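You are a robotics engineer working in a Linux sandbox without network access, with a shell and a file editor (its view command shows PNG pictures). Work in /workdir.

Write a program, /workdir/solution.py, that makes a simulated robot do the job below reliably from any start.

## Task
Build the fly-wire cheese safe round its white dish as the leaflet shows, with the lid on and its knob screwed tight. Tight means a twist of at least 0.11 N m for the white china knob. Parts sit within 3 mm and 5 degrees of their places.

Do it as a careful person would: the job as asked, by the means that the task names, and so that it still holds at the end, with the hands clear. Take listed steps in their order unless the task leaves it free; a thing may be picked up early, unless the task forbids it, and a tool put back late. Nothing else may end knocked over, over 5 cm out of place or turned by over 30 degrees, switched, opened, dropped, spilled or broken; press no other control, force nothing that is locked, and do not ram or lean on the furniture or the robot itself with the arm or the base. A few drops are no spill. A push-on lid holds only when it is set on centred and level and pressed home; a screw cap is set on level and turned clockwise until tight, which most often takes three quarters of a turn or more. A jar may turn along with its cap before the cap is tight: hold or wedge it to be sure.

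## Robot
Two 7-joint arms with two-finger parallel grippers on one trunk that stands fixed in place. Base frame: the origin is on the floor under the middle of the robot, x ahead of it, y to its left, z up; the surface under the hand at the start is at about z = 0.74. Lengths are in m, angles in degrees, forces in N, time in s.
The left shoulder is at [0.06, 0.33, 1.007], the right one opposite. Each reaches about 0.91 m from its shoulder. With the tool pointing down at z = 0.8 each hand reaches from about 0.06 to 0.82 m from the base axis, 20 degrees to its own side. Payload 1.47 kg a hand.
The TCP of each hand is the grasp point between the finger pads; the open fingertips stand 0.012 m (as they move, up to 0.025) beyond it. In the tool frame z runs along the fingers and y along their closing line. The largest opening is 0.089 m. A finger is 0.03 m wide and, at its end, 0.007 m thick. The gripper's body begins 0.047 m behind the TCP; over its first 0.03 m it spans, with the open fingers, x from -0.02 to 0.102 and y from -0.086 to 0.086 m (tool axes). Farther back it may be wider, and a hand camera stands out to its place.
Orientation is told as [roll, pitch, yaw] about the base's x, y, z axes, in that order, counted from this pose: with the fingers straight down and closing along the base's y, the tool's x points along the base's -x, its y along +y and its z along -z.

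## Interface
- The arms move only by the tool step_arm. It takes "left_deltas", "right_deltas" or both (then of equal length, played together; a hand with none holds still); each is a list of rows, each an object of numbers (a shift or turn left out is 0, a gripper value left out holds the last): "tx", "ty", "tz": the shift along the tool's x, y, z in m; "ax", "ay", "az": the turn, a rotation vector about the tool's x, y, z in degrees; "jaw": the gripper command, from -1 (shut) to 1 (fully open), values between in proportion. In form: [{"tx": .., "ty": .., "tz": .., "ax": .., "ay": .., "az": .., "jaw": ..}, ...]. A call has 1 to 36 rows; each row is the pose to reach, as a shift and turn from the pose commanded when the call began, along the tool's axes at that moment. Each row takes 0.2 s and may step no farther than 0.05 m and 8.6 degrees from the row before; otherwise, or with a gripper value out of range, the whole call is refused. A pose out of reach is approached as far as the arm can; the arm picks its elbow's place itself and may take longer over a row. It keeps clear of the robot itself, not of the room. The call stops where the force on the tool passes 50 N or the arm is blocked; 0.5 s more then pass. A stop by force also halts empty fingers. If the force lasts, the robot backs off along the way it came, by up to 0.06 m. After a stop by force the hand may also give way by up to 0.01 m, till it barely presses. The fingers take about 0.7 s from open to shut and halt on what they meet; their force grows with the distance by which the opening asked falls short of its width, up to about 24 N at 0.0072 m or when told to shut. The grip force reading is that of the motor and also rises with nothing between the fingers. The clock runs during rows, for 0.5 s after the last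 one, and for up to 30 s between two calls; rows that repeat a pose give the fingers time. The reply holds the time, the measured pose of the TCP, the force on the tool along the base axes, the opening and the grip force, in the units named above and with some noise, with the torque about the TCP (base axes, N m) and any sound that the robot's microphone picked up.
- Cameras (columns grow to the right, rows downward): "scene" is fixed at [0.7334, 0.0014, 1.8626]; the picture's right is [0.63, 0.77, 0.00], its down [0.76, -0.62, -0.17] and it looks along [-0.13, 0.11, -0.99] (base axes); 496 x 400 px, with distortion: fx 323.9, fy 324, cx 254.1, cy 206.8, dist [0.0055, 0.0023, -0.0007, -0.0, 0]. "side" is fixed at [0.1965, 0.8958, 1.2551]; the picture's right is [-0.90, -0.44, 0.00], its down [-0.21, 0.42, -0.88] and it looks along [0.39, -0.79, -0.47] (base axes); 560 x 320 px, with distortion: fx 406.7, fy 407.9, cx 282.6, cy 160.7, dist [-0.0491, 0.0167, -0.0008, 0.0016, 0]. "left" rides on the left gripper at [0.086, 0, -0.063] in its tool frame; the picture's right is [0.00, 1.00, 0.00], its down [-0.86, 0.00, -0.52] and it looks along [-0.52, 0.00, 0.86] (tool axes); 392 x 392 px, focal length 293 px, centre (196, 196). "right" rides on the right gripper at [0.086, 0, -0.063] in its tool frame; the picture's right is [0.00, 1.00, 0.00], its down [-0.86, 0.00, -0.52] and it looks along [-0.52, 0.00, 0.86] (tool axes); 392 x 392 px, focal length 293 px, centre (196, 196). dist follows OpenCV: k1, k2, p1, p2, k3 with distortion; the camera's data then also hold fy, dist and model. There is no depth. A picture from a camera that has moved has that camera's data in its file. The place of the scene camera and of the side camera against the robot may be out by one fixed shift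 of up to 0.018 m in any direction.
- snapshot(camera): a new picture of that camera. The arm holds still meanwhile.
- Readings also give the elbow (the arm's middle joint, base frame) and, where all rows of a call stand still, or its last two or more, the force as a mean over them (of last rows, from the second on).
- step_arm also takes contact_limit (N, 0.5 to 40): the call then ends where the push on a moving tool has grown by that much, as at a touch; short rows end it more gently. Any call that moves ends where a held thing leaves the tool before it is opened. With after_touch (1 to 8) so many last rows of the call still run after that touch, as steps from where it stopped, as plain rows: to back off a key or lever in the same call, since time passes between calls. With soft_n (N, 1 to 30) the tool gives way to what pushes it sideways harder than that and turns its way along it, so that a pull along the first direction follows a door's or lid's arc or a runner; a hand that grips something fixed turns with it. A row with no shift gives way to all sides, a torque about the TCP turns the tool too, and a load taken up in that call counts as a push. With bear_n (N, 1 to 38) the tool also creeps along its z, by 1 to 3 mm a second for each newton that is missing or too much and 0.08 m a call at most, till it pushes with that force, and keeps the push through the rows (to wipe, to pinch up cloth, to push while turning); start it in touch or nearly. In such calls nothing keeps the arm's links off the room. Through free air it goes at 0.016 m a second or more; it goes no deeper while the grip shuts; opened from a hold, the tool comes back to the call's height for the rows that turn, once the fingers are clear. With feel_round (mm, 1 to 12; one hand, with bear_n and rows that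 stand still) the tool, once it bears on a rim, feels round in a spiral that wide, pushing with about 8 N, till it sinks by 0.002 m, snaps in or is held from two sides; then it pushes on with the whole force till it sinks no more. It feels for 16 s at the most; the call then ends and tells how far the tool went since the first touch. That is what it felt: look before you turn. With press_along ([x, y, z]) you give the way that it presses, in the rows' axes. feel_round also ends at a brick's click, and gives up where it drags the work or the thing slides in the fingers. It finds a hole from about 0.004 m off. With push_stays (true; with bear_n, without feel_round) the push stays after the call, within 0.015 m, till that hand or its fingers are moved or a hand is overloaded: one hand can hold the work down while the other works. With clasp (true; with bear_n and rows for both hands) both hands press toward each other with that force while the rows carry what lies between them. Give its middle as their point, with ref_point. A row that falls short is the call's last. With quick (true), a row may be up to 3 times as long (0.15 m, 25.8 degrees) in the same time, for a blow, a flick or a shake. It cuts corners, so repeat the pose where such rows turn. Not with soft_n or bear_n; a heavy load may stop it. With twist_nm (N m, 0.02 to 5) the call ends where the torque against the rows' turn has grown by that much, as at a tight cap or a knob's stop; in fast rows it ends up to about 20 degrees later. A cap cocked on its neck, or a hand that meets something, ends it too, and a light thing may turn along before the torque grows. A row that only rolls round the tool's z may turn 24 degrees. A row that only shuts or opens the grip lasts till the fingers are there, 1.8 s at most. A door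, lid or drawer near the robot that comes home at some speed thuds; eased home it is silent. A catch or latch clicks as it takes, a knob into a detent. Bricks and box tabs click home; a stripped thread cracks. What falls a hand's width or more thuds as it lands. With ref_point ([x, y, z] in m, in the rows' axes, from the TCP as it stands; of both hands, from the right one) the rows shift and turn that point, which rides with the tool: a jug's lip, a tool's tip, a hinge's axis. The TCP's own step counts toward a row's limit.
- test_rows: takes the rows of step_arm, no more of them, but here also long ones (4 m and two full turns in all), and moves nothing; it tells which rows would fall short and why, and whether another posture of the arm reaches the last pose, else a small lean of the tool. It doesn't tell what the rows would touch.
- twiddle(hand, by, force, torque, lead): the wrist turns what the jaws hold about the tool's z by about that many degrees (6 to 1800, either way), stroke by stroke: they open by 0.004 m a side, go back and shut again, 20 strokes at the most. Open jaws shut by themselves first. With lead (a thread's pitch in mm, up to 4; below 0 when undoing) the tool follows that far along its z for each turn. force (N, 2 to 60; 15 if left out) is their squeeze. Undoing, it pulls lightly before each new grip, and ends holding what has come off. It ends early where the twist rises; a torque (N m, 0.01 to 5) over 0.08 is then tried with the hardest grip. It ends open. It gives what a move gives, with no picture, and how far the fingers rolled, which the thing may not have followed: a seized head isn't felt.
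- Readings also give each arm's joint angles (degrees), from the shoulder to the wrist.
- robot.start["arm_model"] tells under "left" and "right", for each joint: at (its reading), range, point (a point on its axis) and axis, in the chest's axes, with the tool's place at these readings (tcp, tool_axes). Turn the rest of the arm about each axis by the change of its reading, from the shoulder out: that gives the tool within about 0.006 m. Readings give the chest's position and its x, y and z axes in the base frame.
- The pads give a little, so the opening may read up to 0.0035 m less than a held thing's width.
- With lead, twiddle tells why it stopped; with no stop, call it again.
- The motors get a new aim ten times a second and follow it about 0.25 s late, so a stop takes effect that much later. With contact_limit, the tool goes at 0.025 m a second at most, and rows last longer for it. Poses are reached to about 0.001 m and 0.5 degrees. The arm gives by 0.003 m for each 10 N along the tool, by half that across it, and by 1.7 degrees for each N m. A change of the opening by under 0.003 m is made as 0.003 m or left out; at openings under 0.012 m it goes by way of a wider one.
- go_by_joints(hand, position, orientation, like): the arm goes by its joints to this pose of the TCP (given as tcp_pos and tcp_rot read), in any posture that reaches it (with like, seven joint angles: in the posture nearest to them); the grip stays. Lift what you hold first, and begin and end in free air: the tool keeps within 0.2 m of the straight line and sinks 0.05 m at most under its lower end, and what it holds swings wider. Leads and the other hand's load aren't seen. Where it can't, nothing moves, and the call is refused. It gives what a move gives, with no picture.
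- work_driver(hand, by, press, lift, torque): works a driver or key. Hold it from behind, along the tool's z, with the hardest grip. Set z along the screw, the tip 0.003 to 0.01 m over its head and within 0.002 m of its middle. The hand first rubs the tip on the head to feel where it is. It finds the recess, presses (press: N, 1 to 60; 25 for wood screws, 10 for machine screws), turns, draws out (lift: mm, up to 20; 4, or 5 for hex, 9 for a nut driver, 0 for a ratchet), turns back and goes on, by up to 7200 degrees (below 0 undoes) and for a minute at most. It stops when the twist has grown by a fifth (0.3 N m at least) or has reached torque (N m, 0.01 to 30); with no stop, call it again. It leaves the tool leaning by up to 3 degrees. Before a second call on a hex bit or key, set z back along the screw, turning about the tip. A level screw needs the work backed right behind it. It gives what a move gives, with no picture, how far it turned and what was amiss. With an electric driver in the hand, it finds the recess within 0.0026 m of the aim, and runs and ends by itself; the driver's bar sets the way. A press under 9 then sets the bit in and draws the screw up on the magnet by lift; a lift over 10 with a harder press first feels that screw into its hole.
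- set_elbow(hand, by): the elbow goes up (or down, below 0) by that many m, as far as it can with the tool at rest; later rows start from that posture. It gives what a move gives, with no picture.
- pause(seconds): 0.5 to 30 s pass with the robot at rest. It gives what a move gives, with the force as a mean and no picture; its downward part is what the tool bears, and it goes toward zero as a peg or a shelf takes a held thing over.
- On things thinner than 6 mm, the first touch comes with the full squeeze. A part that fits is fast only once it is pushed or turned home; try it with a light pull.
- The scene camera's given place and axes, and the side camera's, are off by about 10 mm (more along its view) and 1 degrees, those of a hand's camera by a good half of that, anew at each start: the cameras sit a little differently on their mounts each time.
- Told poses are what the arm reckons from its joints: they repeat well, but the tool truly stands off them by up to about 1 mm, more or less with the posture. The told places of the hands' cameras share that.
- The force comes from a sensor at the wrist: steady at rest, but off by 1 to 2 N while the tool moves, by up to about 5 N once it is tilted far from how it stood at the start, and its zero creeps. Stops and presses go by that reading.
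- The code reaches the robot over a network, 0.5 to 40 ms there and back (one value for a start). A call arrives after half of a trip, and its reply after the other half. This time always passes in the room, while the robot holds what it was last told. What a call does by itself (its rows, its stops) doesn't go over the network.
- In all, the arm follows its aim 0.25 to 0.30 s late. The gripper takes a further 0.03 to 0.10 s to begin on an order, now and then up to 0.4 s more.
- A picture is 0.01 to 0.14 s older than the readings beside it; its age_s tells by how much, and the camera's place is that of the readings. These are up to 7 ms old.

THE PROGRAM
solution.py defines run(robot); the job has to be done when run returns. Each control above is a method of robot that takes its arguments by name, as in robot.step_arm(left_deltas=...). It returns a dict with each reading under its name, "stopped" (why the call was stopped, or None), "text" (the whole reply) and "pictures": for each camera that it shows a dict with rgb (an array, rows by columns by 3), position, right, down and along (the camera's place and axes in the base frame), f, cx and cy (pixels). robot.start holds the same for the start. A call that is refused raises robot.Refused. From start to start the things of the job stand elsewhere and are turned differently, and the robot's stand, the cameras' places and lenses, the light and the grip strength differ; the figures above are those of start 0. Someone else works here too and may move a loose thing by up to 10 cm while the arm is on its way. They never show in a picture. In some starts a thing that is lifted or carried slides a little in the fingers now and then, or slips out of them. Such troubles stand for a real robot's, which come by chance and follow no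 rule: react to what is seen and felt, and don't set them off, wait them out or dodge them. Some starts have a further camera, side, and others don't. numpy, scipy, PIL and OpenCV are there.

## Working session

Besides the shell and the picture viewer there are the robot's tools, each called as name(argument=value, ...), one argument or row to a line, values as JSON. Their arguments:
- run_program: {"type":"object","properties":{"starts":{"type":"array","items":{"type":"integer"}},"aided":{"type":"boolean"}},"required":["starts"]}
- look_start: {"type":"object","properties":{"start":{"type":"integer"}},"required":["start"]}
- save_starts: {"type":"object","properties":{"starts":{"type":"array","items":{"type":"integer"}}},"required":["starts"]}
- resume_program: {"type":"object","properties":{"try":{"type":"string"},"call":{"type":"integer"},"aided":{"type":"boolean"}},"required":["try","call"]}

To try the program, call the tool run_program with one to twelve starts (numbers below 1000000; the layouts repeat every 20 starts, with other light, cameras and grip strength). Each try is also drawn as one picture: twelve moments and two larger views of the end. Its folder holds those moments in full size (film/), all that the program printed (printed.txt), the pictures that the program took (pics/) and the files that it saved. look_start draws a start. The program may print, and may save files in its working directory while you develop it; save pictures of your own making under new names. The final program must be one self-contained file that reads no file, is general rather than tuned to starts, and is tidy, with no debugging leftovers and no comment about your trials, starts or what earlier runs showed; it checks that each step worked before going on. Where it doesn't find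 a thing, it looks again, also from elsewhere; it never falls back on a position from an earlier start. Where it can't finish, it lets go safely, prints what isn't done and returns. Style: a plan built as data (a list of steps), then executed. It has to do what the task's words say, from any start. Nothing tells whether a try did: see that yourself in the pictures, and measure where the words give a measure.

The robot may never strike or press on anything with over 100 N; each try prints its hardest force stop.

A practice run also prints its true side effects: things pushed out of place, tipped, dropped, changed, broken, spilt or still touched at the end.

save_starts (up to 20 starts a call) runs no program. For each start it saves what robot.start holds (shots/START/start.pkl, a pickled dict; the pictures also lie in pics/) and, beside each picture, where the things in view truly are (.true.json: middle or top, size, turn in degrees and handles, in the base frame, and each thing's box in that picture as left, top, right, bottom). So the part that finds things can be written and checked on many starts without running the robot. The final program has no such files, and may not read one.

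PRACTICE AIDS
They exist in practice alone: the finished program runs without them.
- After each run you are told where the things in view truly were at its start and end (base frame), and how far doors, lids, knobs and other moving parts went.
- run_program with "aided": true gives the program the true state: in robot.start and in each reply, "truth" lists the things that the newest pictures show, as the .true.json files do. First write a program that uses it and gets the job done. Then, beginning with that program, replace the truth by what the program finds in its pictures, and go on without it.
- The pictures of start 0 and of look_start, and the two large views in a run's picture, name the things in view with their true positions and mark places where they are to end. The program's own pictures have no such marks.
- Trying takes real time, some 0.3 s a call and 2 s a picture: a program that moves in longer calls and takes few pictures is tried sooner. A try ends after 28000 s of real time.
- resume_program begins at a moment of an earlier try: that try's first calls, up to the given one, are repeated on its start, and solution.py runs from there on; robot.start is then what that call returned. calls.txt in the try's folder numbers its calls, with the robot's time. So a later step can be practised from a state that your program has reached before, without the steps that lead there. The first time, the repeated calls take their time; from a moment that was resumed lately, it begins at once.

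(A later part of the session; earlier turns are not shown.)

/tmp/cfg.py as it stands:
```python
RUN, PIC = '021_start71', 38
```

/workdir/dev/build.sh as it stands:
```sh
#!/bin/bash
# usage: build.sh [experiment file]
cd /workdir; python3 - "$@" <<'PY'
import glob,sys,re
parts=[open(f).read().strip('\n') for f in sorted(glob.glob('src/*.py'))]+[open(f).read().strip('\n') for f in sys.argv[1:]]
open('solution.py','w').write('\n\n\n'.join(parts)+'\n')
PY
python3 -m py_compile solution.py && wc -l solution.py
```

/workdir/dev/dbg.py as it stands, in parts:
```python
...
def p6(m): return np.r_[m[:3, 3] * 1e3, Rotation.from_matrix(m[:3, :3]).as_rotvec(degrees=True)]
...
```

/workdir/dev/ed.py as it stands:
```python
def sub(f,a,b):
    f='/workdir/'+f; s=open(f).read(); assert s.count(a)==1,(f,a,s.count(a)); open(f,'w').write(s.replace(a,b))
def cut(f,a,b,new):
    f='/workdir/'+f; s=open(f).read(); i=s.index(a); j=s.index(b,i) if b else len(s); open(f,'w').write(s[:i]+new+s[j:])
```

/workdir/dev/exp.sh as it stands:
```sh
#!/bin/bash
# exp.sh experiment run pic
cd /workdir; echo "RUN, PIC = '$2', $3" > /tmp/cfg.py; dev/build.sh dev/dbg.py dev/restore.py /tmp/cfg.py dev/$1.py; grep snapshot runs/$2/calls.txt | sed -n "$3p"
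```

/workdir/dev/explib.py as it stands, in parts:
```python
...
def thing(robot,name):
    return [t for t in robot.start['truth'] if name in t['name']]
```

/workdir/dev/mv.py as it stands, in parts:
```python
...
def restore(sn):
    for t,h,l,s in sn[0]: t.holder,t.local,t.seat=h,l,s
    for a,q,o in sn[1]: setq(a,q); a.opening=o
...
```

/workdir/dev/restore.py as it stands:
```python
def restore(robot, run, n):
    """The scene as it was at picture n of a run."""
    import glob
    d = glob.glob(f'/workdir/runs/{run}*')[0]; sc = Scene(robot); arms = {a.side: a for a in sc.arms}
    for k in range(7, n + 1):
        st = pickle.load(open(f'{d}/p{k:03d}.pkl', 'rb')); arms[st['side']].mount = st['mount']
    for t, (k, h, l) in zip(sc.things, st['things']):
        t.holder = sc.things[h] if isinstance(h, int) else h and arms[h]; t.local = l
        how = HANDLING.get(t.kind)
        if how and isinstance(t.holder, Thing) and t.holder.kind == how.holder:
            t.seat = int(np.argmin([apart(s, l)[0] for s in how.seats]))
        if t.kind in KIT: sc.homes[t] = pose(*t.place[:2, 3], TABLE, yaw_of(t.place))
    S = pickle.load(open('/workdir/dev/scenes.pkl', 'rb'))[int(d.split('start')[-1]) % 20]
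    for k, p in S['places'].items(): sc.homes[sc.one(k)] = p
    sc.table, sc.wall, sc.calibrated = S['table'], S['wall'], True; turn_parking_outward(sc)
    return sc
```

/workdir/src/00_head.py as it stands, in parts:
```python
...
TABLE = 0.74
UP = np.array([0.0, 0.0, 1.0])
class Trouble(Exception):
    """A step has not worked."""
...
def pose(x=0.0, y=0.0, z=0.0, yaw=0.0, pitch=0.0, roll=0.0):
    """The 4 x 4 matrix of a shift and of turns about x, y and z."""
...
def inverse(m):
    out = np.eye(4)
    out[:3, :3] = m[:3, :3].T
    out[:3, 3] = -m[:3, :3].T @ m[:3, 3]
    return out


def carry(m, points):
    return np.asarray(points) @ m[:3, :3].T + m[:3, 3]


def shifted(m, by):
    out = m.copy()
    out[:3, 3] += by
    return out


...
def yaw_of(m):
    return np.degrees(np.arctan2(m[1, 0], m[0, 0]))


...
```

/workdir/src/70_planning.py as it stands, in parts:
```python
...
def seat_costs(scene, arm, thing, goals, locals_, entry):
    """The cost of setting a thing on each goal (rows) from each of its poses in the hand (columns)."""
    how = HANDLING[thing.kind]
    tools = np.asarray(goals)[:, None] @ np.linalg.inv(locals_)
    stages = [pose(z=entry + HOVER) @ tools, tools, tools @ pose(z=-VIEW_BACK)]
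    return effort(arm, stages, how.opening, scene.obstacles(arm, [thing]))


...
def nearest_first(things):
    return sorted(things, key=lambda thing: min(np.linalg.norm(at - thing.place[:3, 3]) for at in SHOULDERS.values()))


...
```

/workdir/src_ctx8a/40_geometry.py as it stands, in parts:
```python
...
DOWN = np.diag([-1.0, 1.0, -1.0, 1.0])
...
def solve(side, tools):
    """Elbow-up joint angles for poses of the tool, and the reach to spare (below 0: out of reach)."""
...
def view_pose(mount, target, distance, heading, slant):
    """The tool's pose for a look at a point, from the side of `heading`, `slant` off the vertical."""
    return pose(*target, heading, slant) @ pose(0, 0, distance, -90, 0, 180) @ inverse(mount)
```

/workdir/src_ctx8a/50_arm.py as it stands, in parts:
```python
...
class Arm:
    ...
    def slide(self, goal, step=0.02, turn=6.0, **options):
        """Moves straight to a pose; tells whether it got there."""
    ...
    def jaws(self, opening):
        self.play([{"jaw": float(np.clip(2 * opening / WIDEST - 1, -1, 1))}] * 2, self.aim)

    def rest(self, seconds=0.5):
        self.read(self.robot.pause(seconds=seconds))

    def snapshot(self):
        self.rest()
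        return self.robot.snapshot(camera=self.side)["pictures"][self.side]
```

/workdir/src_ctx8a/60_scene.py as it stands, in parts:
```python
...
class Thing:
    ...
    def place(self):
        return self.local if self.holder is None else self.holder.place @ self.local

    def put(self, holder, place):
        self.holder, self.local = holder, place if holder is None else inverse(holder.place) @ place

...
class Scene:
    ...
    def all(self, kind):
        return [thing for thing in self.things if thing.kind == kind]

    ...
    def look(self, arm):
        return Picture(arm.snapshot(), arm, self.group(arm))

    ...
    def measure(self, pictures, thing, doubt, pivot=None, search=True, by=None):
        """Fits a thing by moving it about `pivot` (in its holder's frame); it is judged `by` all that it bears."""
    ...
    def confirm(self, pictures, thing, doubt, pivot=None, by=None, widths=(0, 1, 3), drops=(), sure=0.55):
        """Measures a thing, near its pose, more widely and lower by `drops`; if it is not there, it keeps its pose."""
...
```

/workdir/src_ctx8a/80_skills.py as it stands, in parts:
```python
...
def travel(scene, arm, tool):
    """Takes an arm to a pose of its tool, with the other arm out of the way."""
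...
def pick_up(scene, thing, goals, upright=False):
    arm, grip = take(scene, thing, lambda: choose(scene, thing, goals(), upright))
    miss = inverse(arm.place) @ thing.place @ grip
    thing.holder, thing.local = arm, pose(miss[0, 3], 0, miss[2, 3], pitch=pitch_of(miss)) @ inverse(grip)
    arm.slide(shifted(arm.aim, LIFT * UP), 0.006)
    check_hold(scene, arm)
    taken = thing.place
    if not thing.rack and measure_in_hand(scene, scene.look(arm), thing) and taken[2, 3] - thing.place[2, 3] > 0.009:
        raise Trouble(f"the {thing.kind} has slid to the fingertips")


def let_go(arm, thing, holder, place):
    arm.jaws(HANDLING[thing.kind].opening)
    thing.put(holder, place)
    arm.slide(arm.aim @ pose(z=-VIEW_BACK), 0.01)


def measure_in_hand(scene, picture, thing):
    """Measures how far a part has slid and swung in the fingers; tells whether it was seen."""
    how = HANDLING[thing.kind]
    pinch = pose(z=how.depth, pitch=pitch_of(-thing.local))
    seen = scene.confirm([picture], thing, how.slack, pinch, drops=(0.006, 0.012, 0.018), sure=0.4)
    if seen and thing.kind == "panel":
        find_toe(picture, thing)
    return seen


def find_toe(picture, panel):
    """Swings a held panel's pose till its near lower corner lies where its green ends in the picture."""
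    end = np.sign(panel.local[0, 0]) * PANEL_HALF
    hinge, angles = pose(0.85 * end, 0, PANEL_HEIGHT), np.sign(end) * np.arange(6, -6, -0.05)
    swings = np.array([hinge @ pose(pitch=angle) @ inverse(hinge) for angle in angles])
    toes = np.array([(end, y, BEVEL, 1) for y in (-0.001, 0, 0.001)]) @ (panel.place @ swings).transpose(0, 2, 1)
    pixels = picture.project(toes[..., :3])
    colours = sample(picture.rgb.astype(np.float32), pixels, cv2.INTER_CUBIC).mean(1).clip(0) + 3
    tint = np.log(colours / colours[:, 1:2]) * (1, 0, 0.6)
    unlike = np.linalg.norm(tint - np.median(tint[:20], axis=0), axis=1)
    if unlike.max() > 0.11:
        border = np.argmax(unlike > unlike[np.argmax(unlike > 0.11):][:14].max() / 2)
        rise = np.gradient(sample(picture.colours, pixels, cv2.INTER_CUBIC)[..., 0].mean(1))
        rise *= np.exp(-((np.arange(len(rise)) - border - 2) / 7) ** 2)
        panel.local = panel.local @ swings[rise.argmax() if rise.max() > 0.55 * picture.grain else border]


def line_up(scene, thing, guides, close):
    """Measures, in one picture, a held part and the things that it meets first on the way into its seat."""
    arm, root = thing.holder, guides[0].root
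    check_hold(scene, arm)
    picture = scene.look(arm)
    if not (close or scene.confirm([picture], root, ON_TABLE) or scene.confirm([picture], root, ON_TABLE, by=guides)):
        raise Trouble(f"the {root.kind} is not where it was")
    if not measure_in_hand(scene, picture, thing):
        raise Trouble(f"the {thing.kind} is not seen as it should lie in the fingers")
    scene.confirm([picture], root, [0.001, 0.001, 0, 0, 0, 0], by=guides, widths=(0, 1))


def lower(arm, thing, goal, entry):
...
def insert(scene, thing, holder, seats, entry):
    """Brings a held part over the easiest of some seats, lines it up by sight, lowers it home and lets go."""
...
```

```bash
cd /workdir; python3 - <<'E'
import sys; sys.path.insert(0,'dev')
from ed import *
cut('src/80_skills.py','''    taken = thing.place
    if not thing.rack''','def let_go','''    taken = thing.place
    measure_in_hand(scene, scene.look(arm), thing)
    slid = taken[2, 3] - thing.place[2, 3]
    if slid > 0.009 and not thing.rack:
        raise Trouble(f"the {thing.kind} has slid to the fingertips")
    if slid > 0.004:
        arm.slide(shifted(arm.aim, slid * UP), 0.006)


''')
cut('src/80_skills.py','''    seen = scene.confirm([picture], thing, how.slack''','def find_toe','''    return scene.confirm([picture], thing, how.slack, pinch, drops=np.arange(1, 6 if thing.rack else 3) * 0.006, sure=0.4)


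''')
sub('src/80_skills.py','''        raise Trouble(f"the {thing.kind} is not seen as it should lie in the fingers")
''','''        raise Trouble(f"the {thing.kind} is not seen as it should lie in the fingers")
    if thing.kind == "panel":
        find_toe(picture, thing)
''')
sub('src/80_skills.py','''    return scene.confirm([picture], thing, how.slack, pinch, drops=np.arange(1, 6 if thing.rack else 3) * 0.006, sure=0.4)''','''    drops = np.arange(0.006, 0.031 if thing.rack else 0.019, 0.006)
    return scene.confirm([picture], thing, how.slack, pinch, drops=drops, sure=0.4)''')
E
cd dev; export OMP_NUM_THREADS=1; (python3 mock.py 1 > /tmp/m1.txt 2>&1 &  python3 mock.py 2 > /tmp/m2.txt 2>&1; wait); cat /tmp/m1.txt /tmp/m2.txt; grep -A14 "== put the lid" ../runs/025_start77/log.txt | head -3;  awk '/== put the lid/{f=1} f' ../runs/025_start77/log.txt | grep -E "base|lower|measure_in|take" | awk '{k=$0; sub(/^[0-9]+ +/,"",k)} k!=p{print} {p=k}' | head -22 | cut -c1-140
```

```text
1 park-10 [-8,-2,0] baL0.0 diL1.9 poL2.0/20 poL0.0 poL0.0 poL0.0 paR1.1/15 paL0.8/8 paL0.6 <gap 3 at 28 [0.68 0.2  0.88]->[0.59 0.03 0.99]> paL0.1/8 frR1.7 liR0.6/20 knR1.1 knL0.0 gap 3 n56 20s
2 park-20 diL1.9 poR0.0 poR0.0 poL0.0 poL0.0 paL0.6 paL0.6 paL0.5 <gap 3 at 28 [0.61 0.22 0.88]->[0.54 0.04 0.99]> paL0.0 frL1.6 liR0.0 knR1.6 knL0.0 gap 3 n54 18s
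516 == put the lid on
524    p63 lid 0.64/137 [-1.1 -0.4 -0.1]
524    p63 lid 0.77/138 [-1.1 -1.9  0. ]
530   take lid right tilt 20 w=23.7 at [ 804.6 -394.5] q=[  -3.   57.    1.   67.  -19.   42. -130.]
534   measure_in_hand lid True p64 [  10.4   -0.    43.   -41.7 -155.2    7.3]
548    p65 base 0.69/13 [0.3 0.6 0.1]
548    p65 base 0.69/13 [0.3 0.6 0.2]
548   measure_in_hand lid True p65 [  10.4   -0.1   42.9  -41.8 -155.2    7.3]
548    p65 base/frame 0.69/13 [0. 0.]
553   measure_in_hand lid True p66 [  10.4   -0.1   43.   -41.7 -155.3    7.3]
553    p66 base/frame 1.00/1 [-0.1  0. ]
553    p66 base/frame 0.00/0 [-0.  0.]
556   lower above 6.3 err [-0.4 -0.5  6.3 -0.2 -0.1 -0.3] F [ 0.2 -0.6  0.4]
561    p67 base 0.67/12 [ 0.  -0.1 -0.1]
561    p67 base 0.67/12 [-0.1  0.  -0.2]
561    p67 base/frame 0.67/12 [ 0.  -0.1 -0.1]
561    p67 base/frame 0.67/12 [-0.1  0.  -0.2]
561   insert RAISED Trouble('the base is not where it was')
566   measure_in_hand lid True p68 [  10.8   -0.1   46.2  -44.1 -154.4    7.8]
569   lower above 1.1 err [-0.8  0.2  1.1 -0.   0.1  0.2] F [ 0.7 -0.2  0.2]
605    p72 base 0.92/1243 [-0.5 -0.2 -0.1]
605    p72 base 0.92/1243 [-0.5 -0.2 -0.2]
605    p72 base 0.92/1243 [-0.5 -0.2 -0.1]
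618   take lid right tilt 0 w=24.1 at [ 651.6 -329.9] q=[-1. 36.  2. 98. -2. 46.  9.]
621   measure_in_hand lid True p76 [   2.1   -0.1   40.2    0.5 -179.9   -0.4]
```

```bash
cd /workdir; grep -n "== slide panel 1" -B3 -A3 runs/025_start99/log.txt | cut -c1-120; cat > dev/expJ.py <<'E'
def save(name, pic): cv2.imwrite(name + '.png', pic.rgb[:, :, ::-1])
def run(robot):
    sc = restore(robot, RUN, PIC); np.set_printoptions(precision=1, suppress=True, linewidth=200)
    p = nearest_first(sc.all('panel'))[0]
    goal = pose(0.55, 0.52, TABLE, 90)
    pick_up(sc, p, lambda: np.array([goal, goal @ pose(yaw=180)]), True); arm = p.holder
    goal = min((goal, goal @ pose(yaw=180)), key=lambda g: seat_costs(sc, arm, p, g[None], p.local[None], 0)[0, 0])
    travel(sc, arm, shifted(goal, 0.02 * UP) @ inverse(p.local))
    lean = pose(0.55, 0.52, TABLE + 0.004, 0, 25) @ pose(yaw=yaw_of(goal))
    arm.slide(lean @ inverse(p.local)); arm.jaws(0.08); arm.slide(shifted(arm.aim, 0.1 * UP))
    p.put(None, pose(0.55, 0.52, TABLE + 0.003, 0, 90) @ pose(yaw=yaw_of(goal)))
    travel(sc, arm, view_pose(arm.mount, (0.6, 0.52, TABLE), 0.3, 0, 20)); pic = sc.look(arm); save('a', pic)
    f = sc.measure([pic], p, [0.01, 0.01, 0, 5, 0, 0], pose(*carry(p.place, (0, 0, 0.05))))
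    f = sc.measure([pic], p, [0.003, 0.003, 0, 2, 0, 0], pose(*carry(p.place, (0, 0, 0.05)))); print('fit', f.support, f.count, p6(p.place))
    up = np.sign(p.place[2, 1]); arm.jaws(0.03)
    for x in (0.0, 0.0605):
        tool = pose(*carry(p.place, (x, 0, 0.052))[:2], TABLE + 0.0253, yaw_of(p.place) + 90) @ DOWN
        tool = min((tool, tool @ pose(yaw=180)), key=lambda t: abs(solve('left', t)[0][0, 6]))
        travel(sc, arm, shifted(tool, 0.03 * UP)); save(f'b{x}', sc.look(arm)); arm.slide(shifted(tool, 0.012 * UP))
        ok = arm.slide(shifted(tool, -0.003 * UP), 0.001, contact_limit=2); arm.rest()
        print(x, ok, 'tip above table', (arm.place[2, 3] - 0.0253 - TABLE) * 1e3, arm.force)
        if x == 0: arm.slide(shifted(tool, 0.03 * UP))
    arm.jaws(0); print('width', arm.opening * 1e3, arm.force); save('c', sc.look(arm))
    arm.slide(shifted(arm.aim, 0.04 * UP), 0.004); print('lifted', arm.opening * 1e3, arm.force, arm.torque * 100, arm.stopped); save('d', sc.look(arm))
    cv2.imwrite('e.png', robot.snapshot(camera='scene')['pictures']['scene']['rgb'][:, :, ::-1])
E
n=$(grep -B3 "== slide panel 1" runs/025_start99/log.txt | grep -o " p[0-9]*" | tail -1 | tr -d ' p'); echo $n; dev/exp.sh expJ 025_start99 $n
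```

```text
188-220    p29 post 0.92/104 [-0.5  0.  -0.3  0.8  0.5 -0. ]
189-220   check_seated 
190-220 == see that the panels are still within reach
191:220 == slide panel 1 into the grooves
192-228    p30 panel_rack 0.88/375 [-0.6  0.1 -0.1]
193-228    p30 panel_rack 0.88/375 [-0.6  0.1 -0.1]
194-228    p30 panel_rack 0.88/375 [-0.6  0.1 -0.1]

1743 solution.py
5 9.4 s snapshot
8 12.9 s snapshot
11 18.3 s snapshot
16 24.9 s snapshot
19 28.5 s snapshot
22 33.8 s snapshot
27 55.3 s snapshot
33 62.9 s snapshot
37 69.8 s snapshot
41 73.3 s snapshot
47 80.0 s snapshot
52 88.2 s snapshot
60 101.4 s snapshot
64 104.7 s snapshot
71 112.9 s snapshot
76 120.5 s snapshot
80 126.8 s snapshot
88 140.0 s snapshot
92 143.5 s snapshot
100 152.6 s snapshot
105 160.1 s snapshot
113 172.1 s snapshot
117 175.5 s snapshot
124 183.6 s snapshot
129 191.8 s snapshot
133 196.5 s snapshot
141 208.1 s snapshot
145 211.7 s snapshot
152 219.8 s snapshot
157 228.1 s snapshot
165 238.8 s snapshot
169 242.5 s snapshot
176 255.1 s snapshot
181 262.6 s snapshot
189 275.6 s snapshot
193 279.4 s snapshot
200 292.1 s snapshot
205 299.3 s snapshot
213 311.6 s snapshot
217 315.4 s snapshot
224 328.1 s snapshot
229 334.8 s snapshot
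237 349.2 s snapshot
241 352.9 s snapshot
248 365.5 s snapshot
253 372.5 s snapshot
259 380.4 s snapshot
263 386.4 s snapshot
267 390.9 s snapshot
273 398.3 s snapshot
278 405.4 s snapshot
284 413.1 s snapshot
288 420.8 s snapshot
292 425.3 s snapshot
298 432.3 s snapshot
303 441.7 s snapshot
309 449.3 s snapshot
313 454.1 s snapshot
321 464.8 s snapshot
327 472.3 s snapshot
331 478.9 s snapshot
335 482.7 s snapshot
341 490.4 s snapshot
346 499.7 s snapshot
407 638.0 s snapshot
```

```bash
cd /workdir && cat dev/build.sh && dev/build.sh && wc -l solution.py src/*.py && ls dev runs | head -100
```

```text
#!/bin/bash
# usage: build.sh [experiment file]
cd /workdir; python3 - "$@" <<'PY'
import glob,sys,re
parts=[open(f).read().strip('\n') for f in sorted(glob.glob('src/*.py'))]+[open(f).read().strip('\n') for f in sys.argv[1:]]
open('solution.py','w').write('\n\n\n'.join(parts)+'\n')
PY
python3 -m py_compile solution.py && wc -l solution.py
1640 solution.py
  1640 solution.py
    68 src/00_head.py
   200 src/10_shapes.py
   165 src/20_vision.py
    97 src/30_search.py
   121 src/40_geometry.py
    75 src/50_arm.py
    53 src/55_parts.py
   167 src/60_scene.py
   184 src/70_planning.py
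   321 src/80_skills.py
   175 src/90_plan.py
  3266 total
dev:
build.sh
bundle.pkl
c1.py
c2.py
c3.py
c4.py
c5.py
cal3.pkl
dbg.py
ed.py
exp.sh
expA.py
expB.py
expC.py
expD.py
expE.py
expF.py
expG.py
expH.py
expI.py
expJ.py
expS.py
exphead.py
explib.py
fm.pkl
g1.py
g2.py
g3.pkl
g3.py
g4.py
hi.py
joint.pkl
lib.py
m1.py
m1.txt
m2.py
m2.txt
m3.py
m3.txt
m4.py
m5.py
m6.py
meas.py
mock.py
mont.py
mount3.pkl
mv.py
p1.py
p2.py
p3.py
p4.py
p5.py
plotlay.py
pr.sh
q1.py
q2.py
restore.py
scenes.pkl
slips.py
sum.sh
syn.py
t.py
t10.py
t11.py
t12.py
t13.py
t14.py
t15.py
t16.py
t17.py
t18.py
t19.py
t2.py
t20.py
t21.py
t22.py
t3.py
t4.py
t5.py
t6.py
t7.py
t8.py
t9.py
t_kin.py
v.py
w.py
z.py
z2.py

runs:
002_start4
003_start0
004_start3
005_start3
006_start3
007_start7
008_start3
009_start3
010_start3
```

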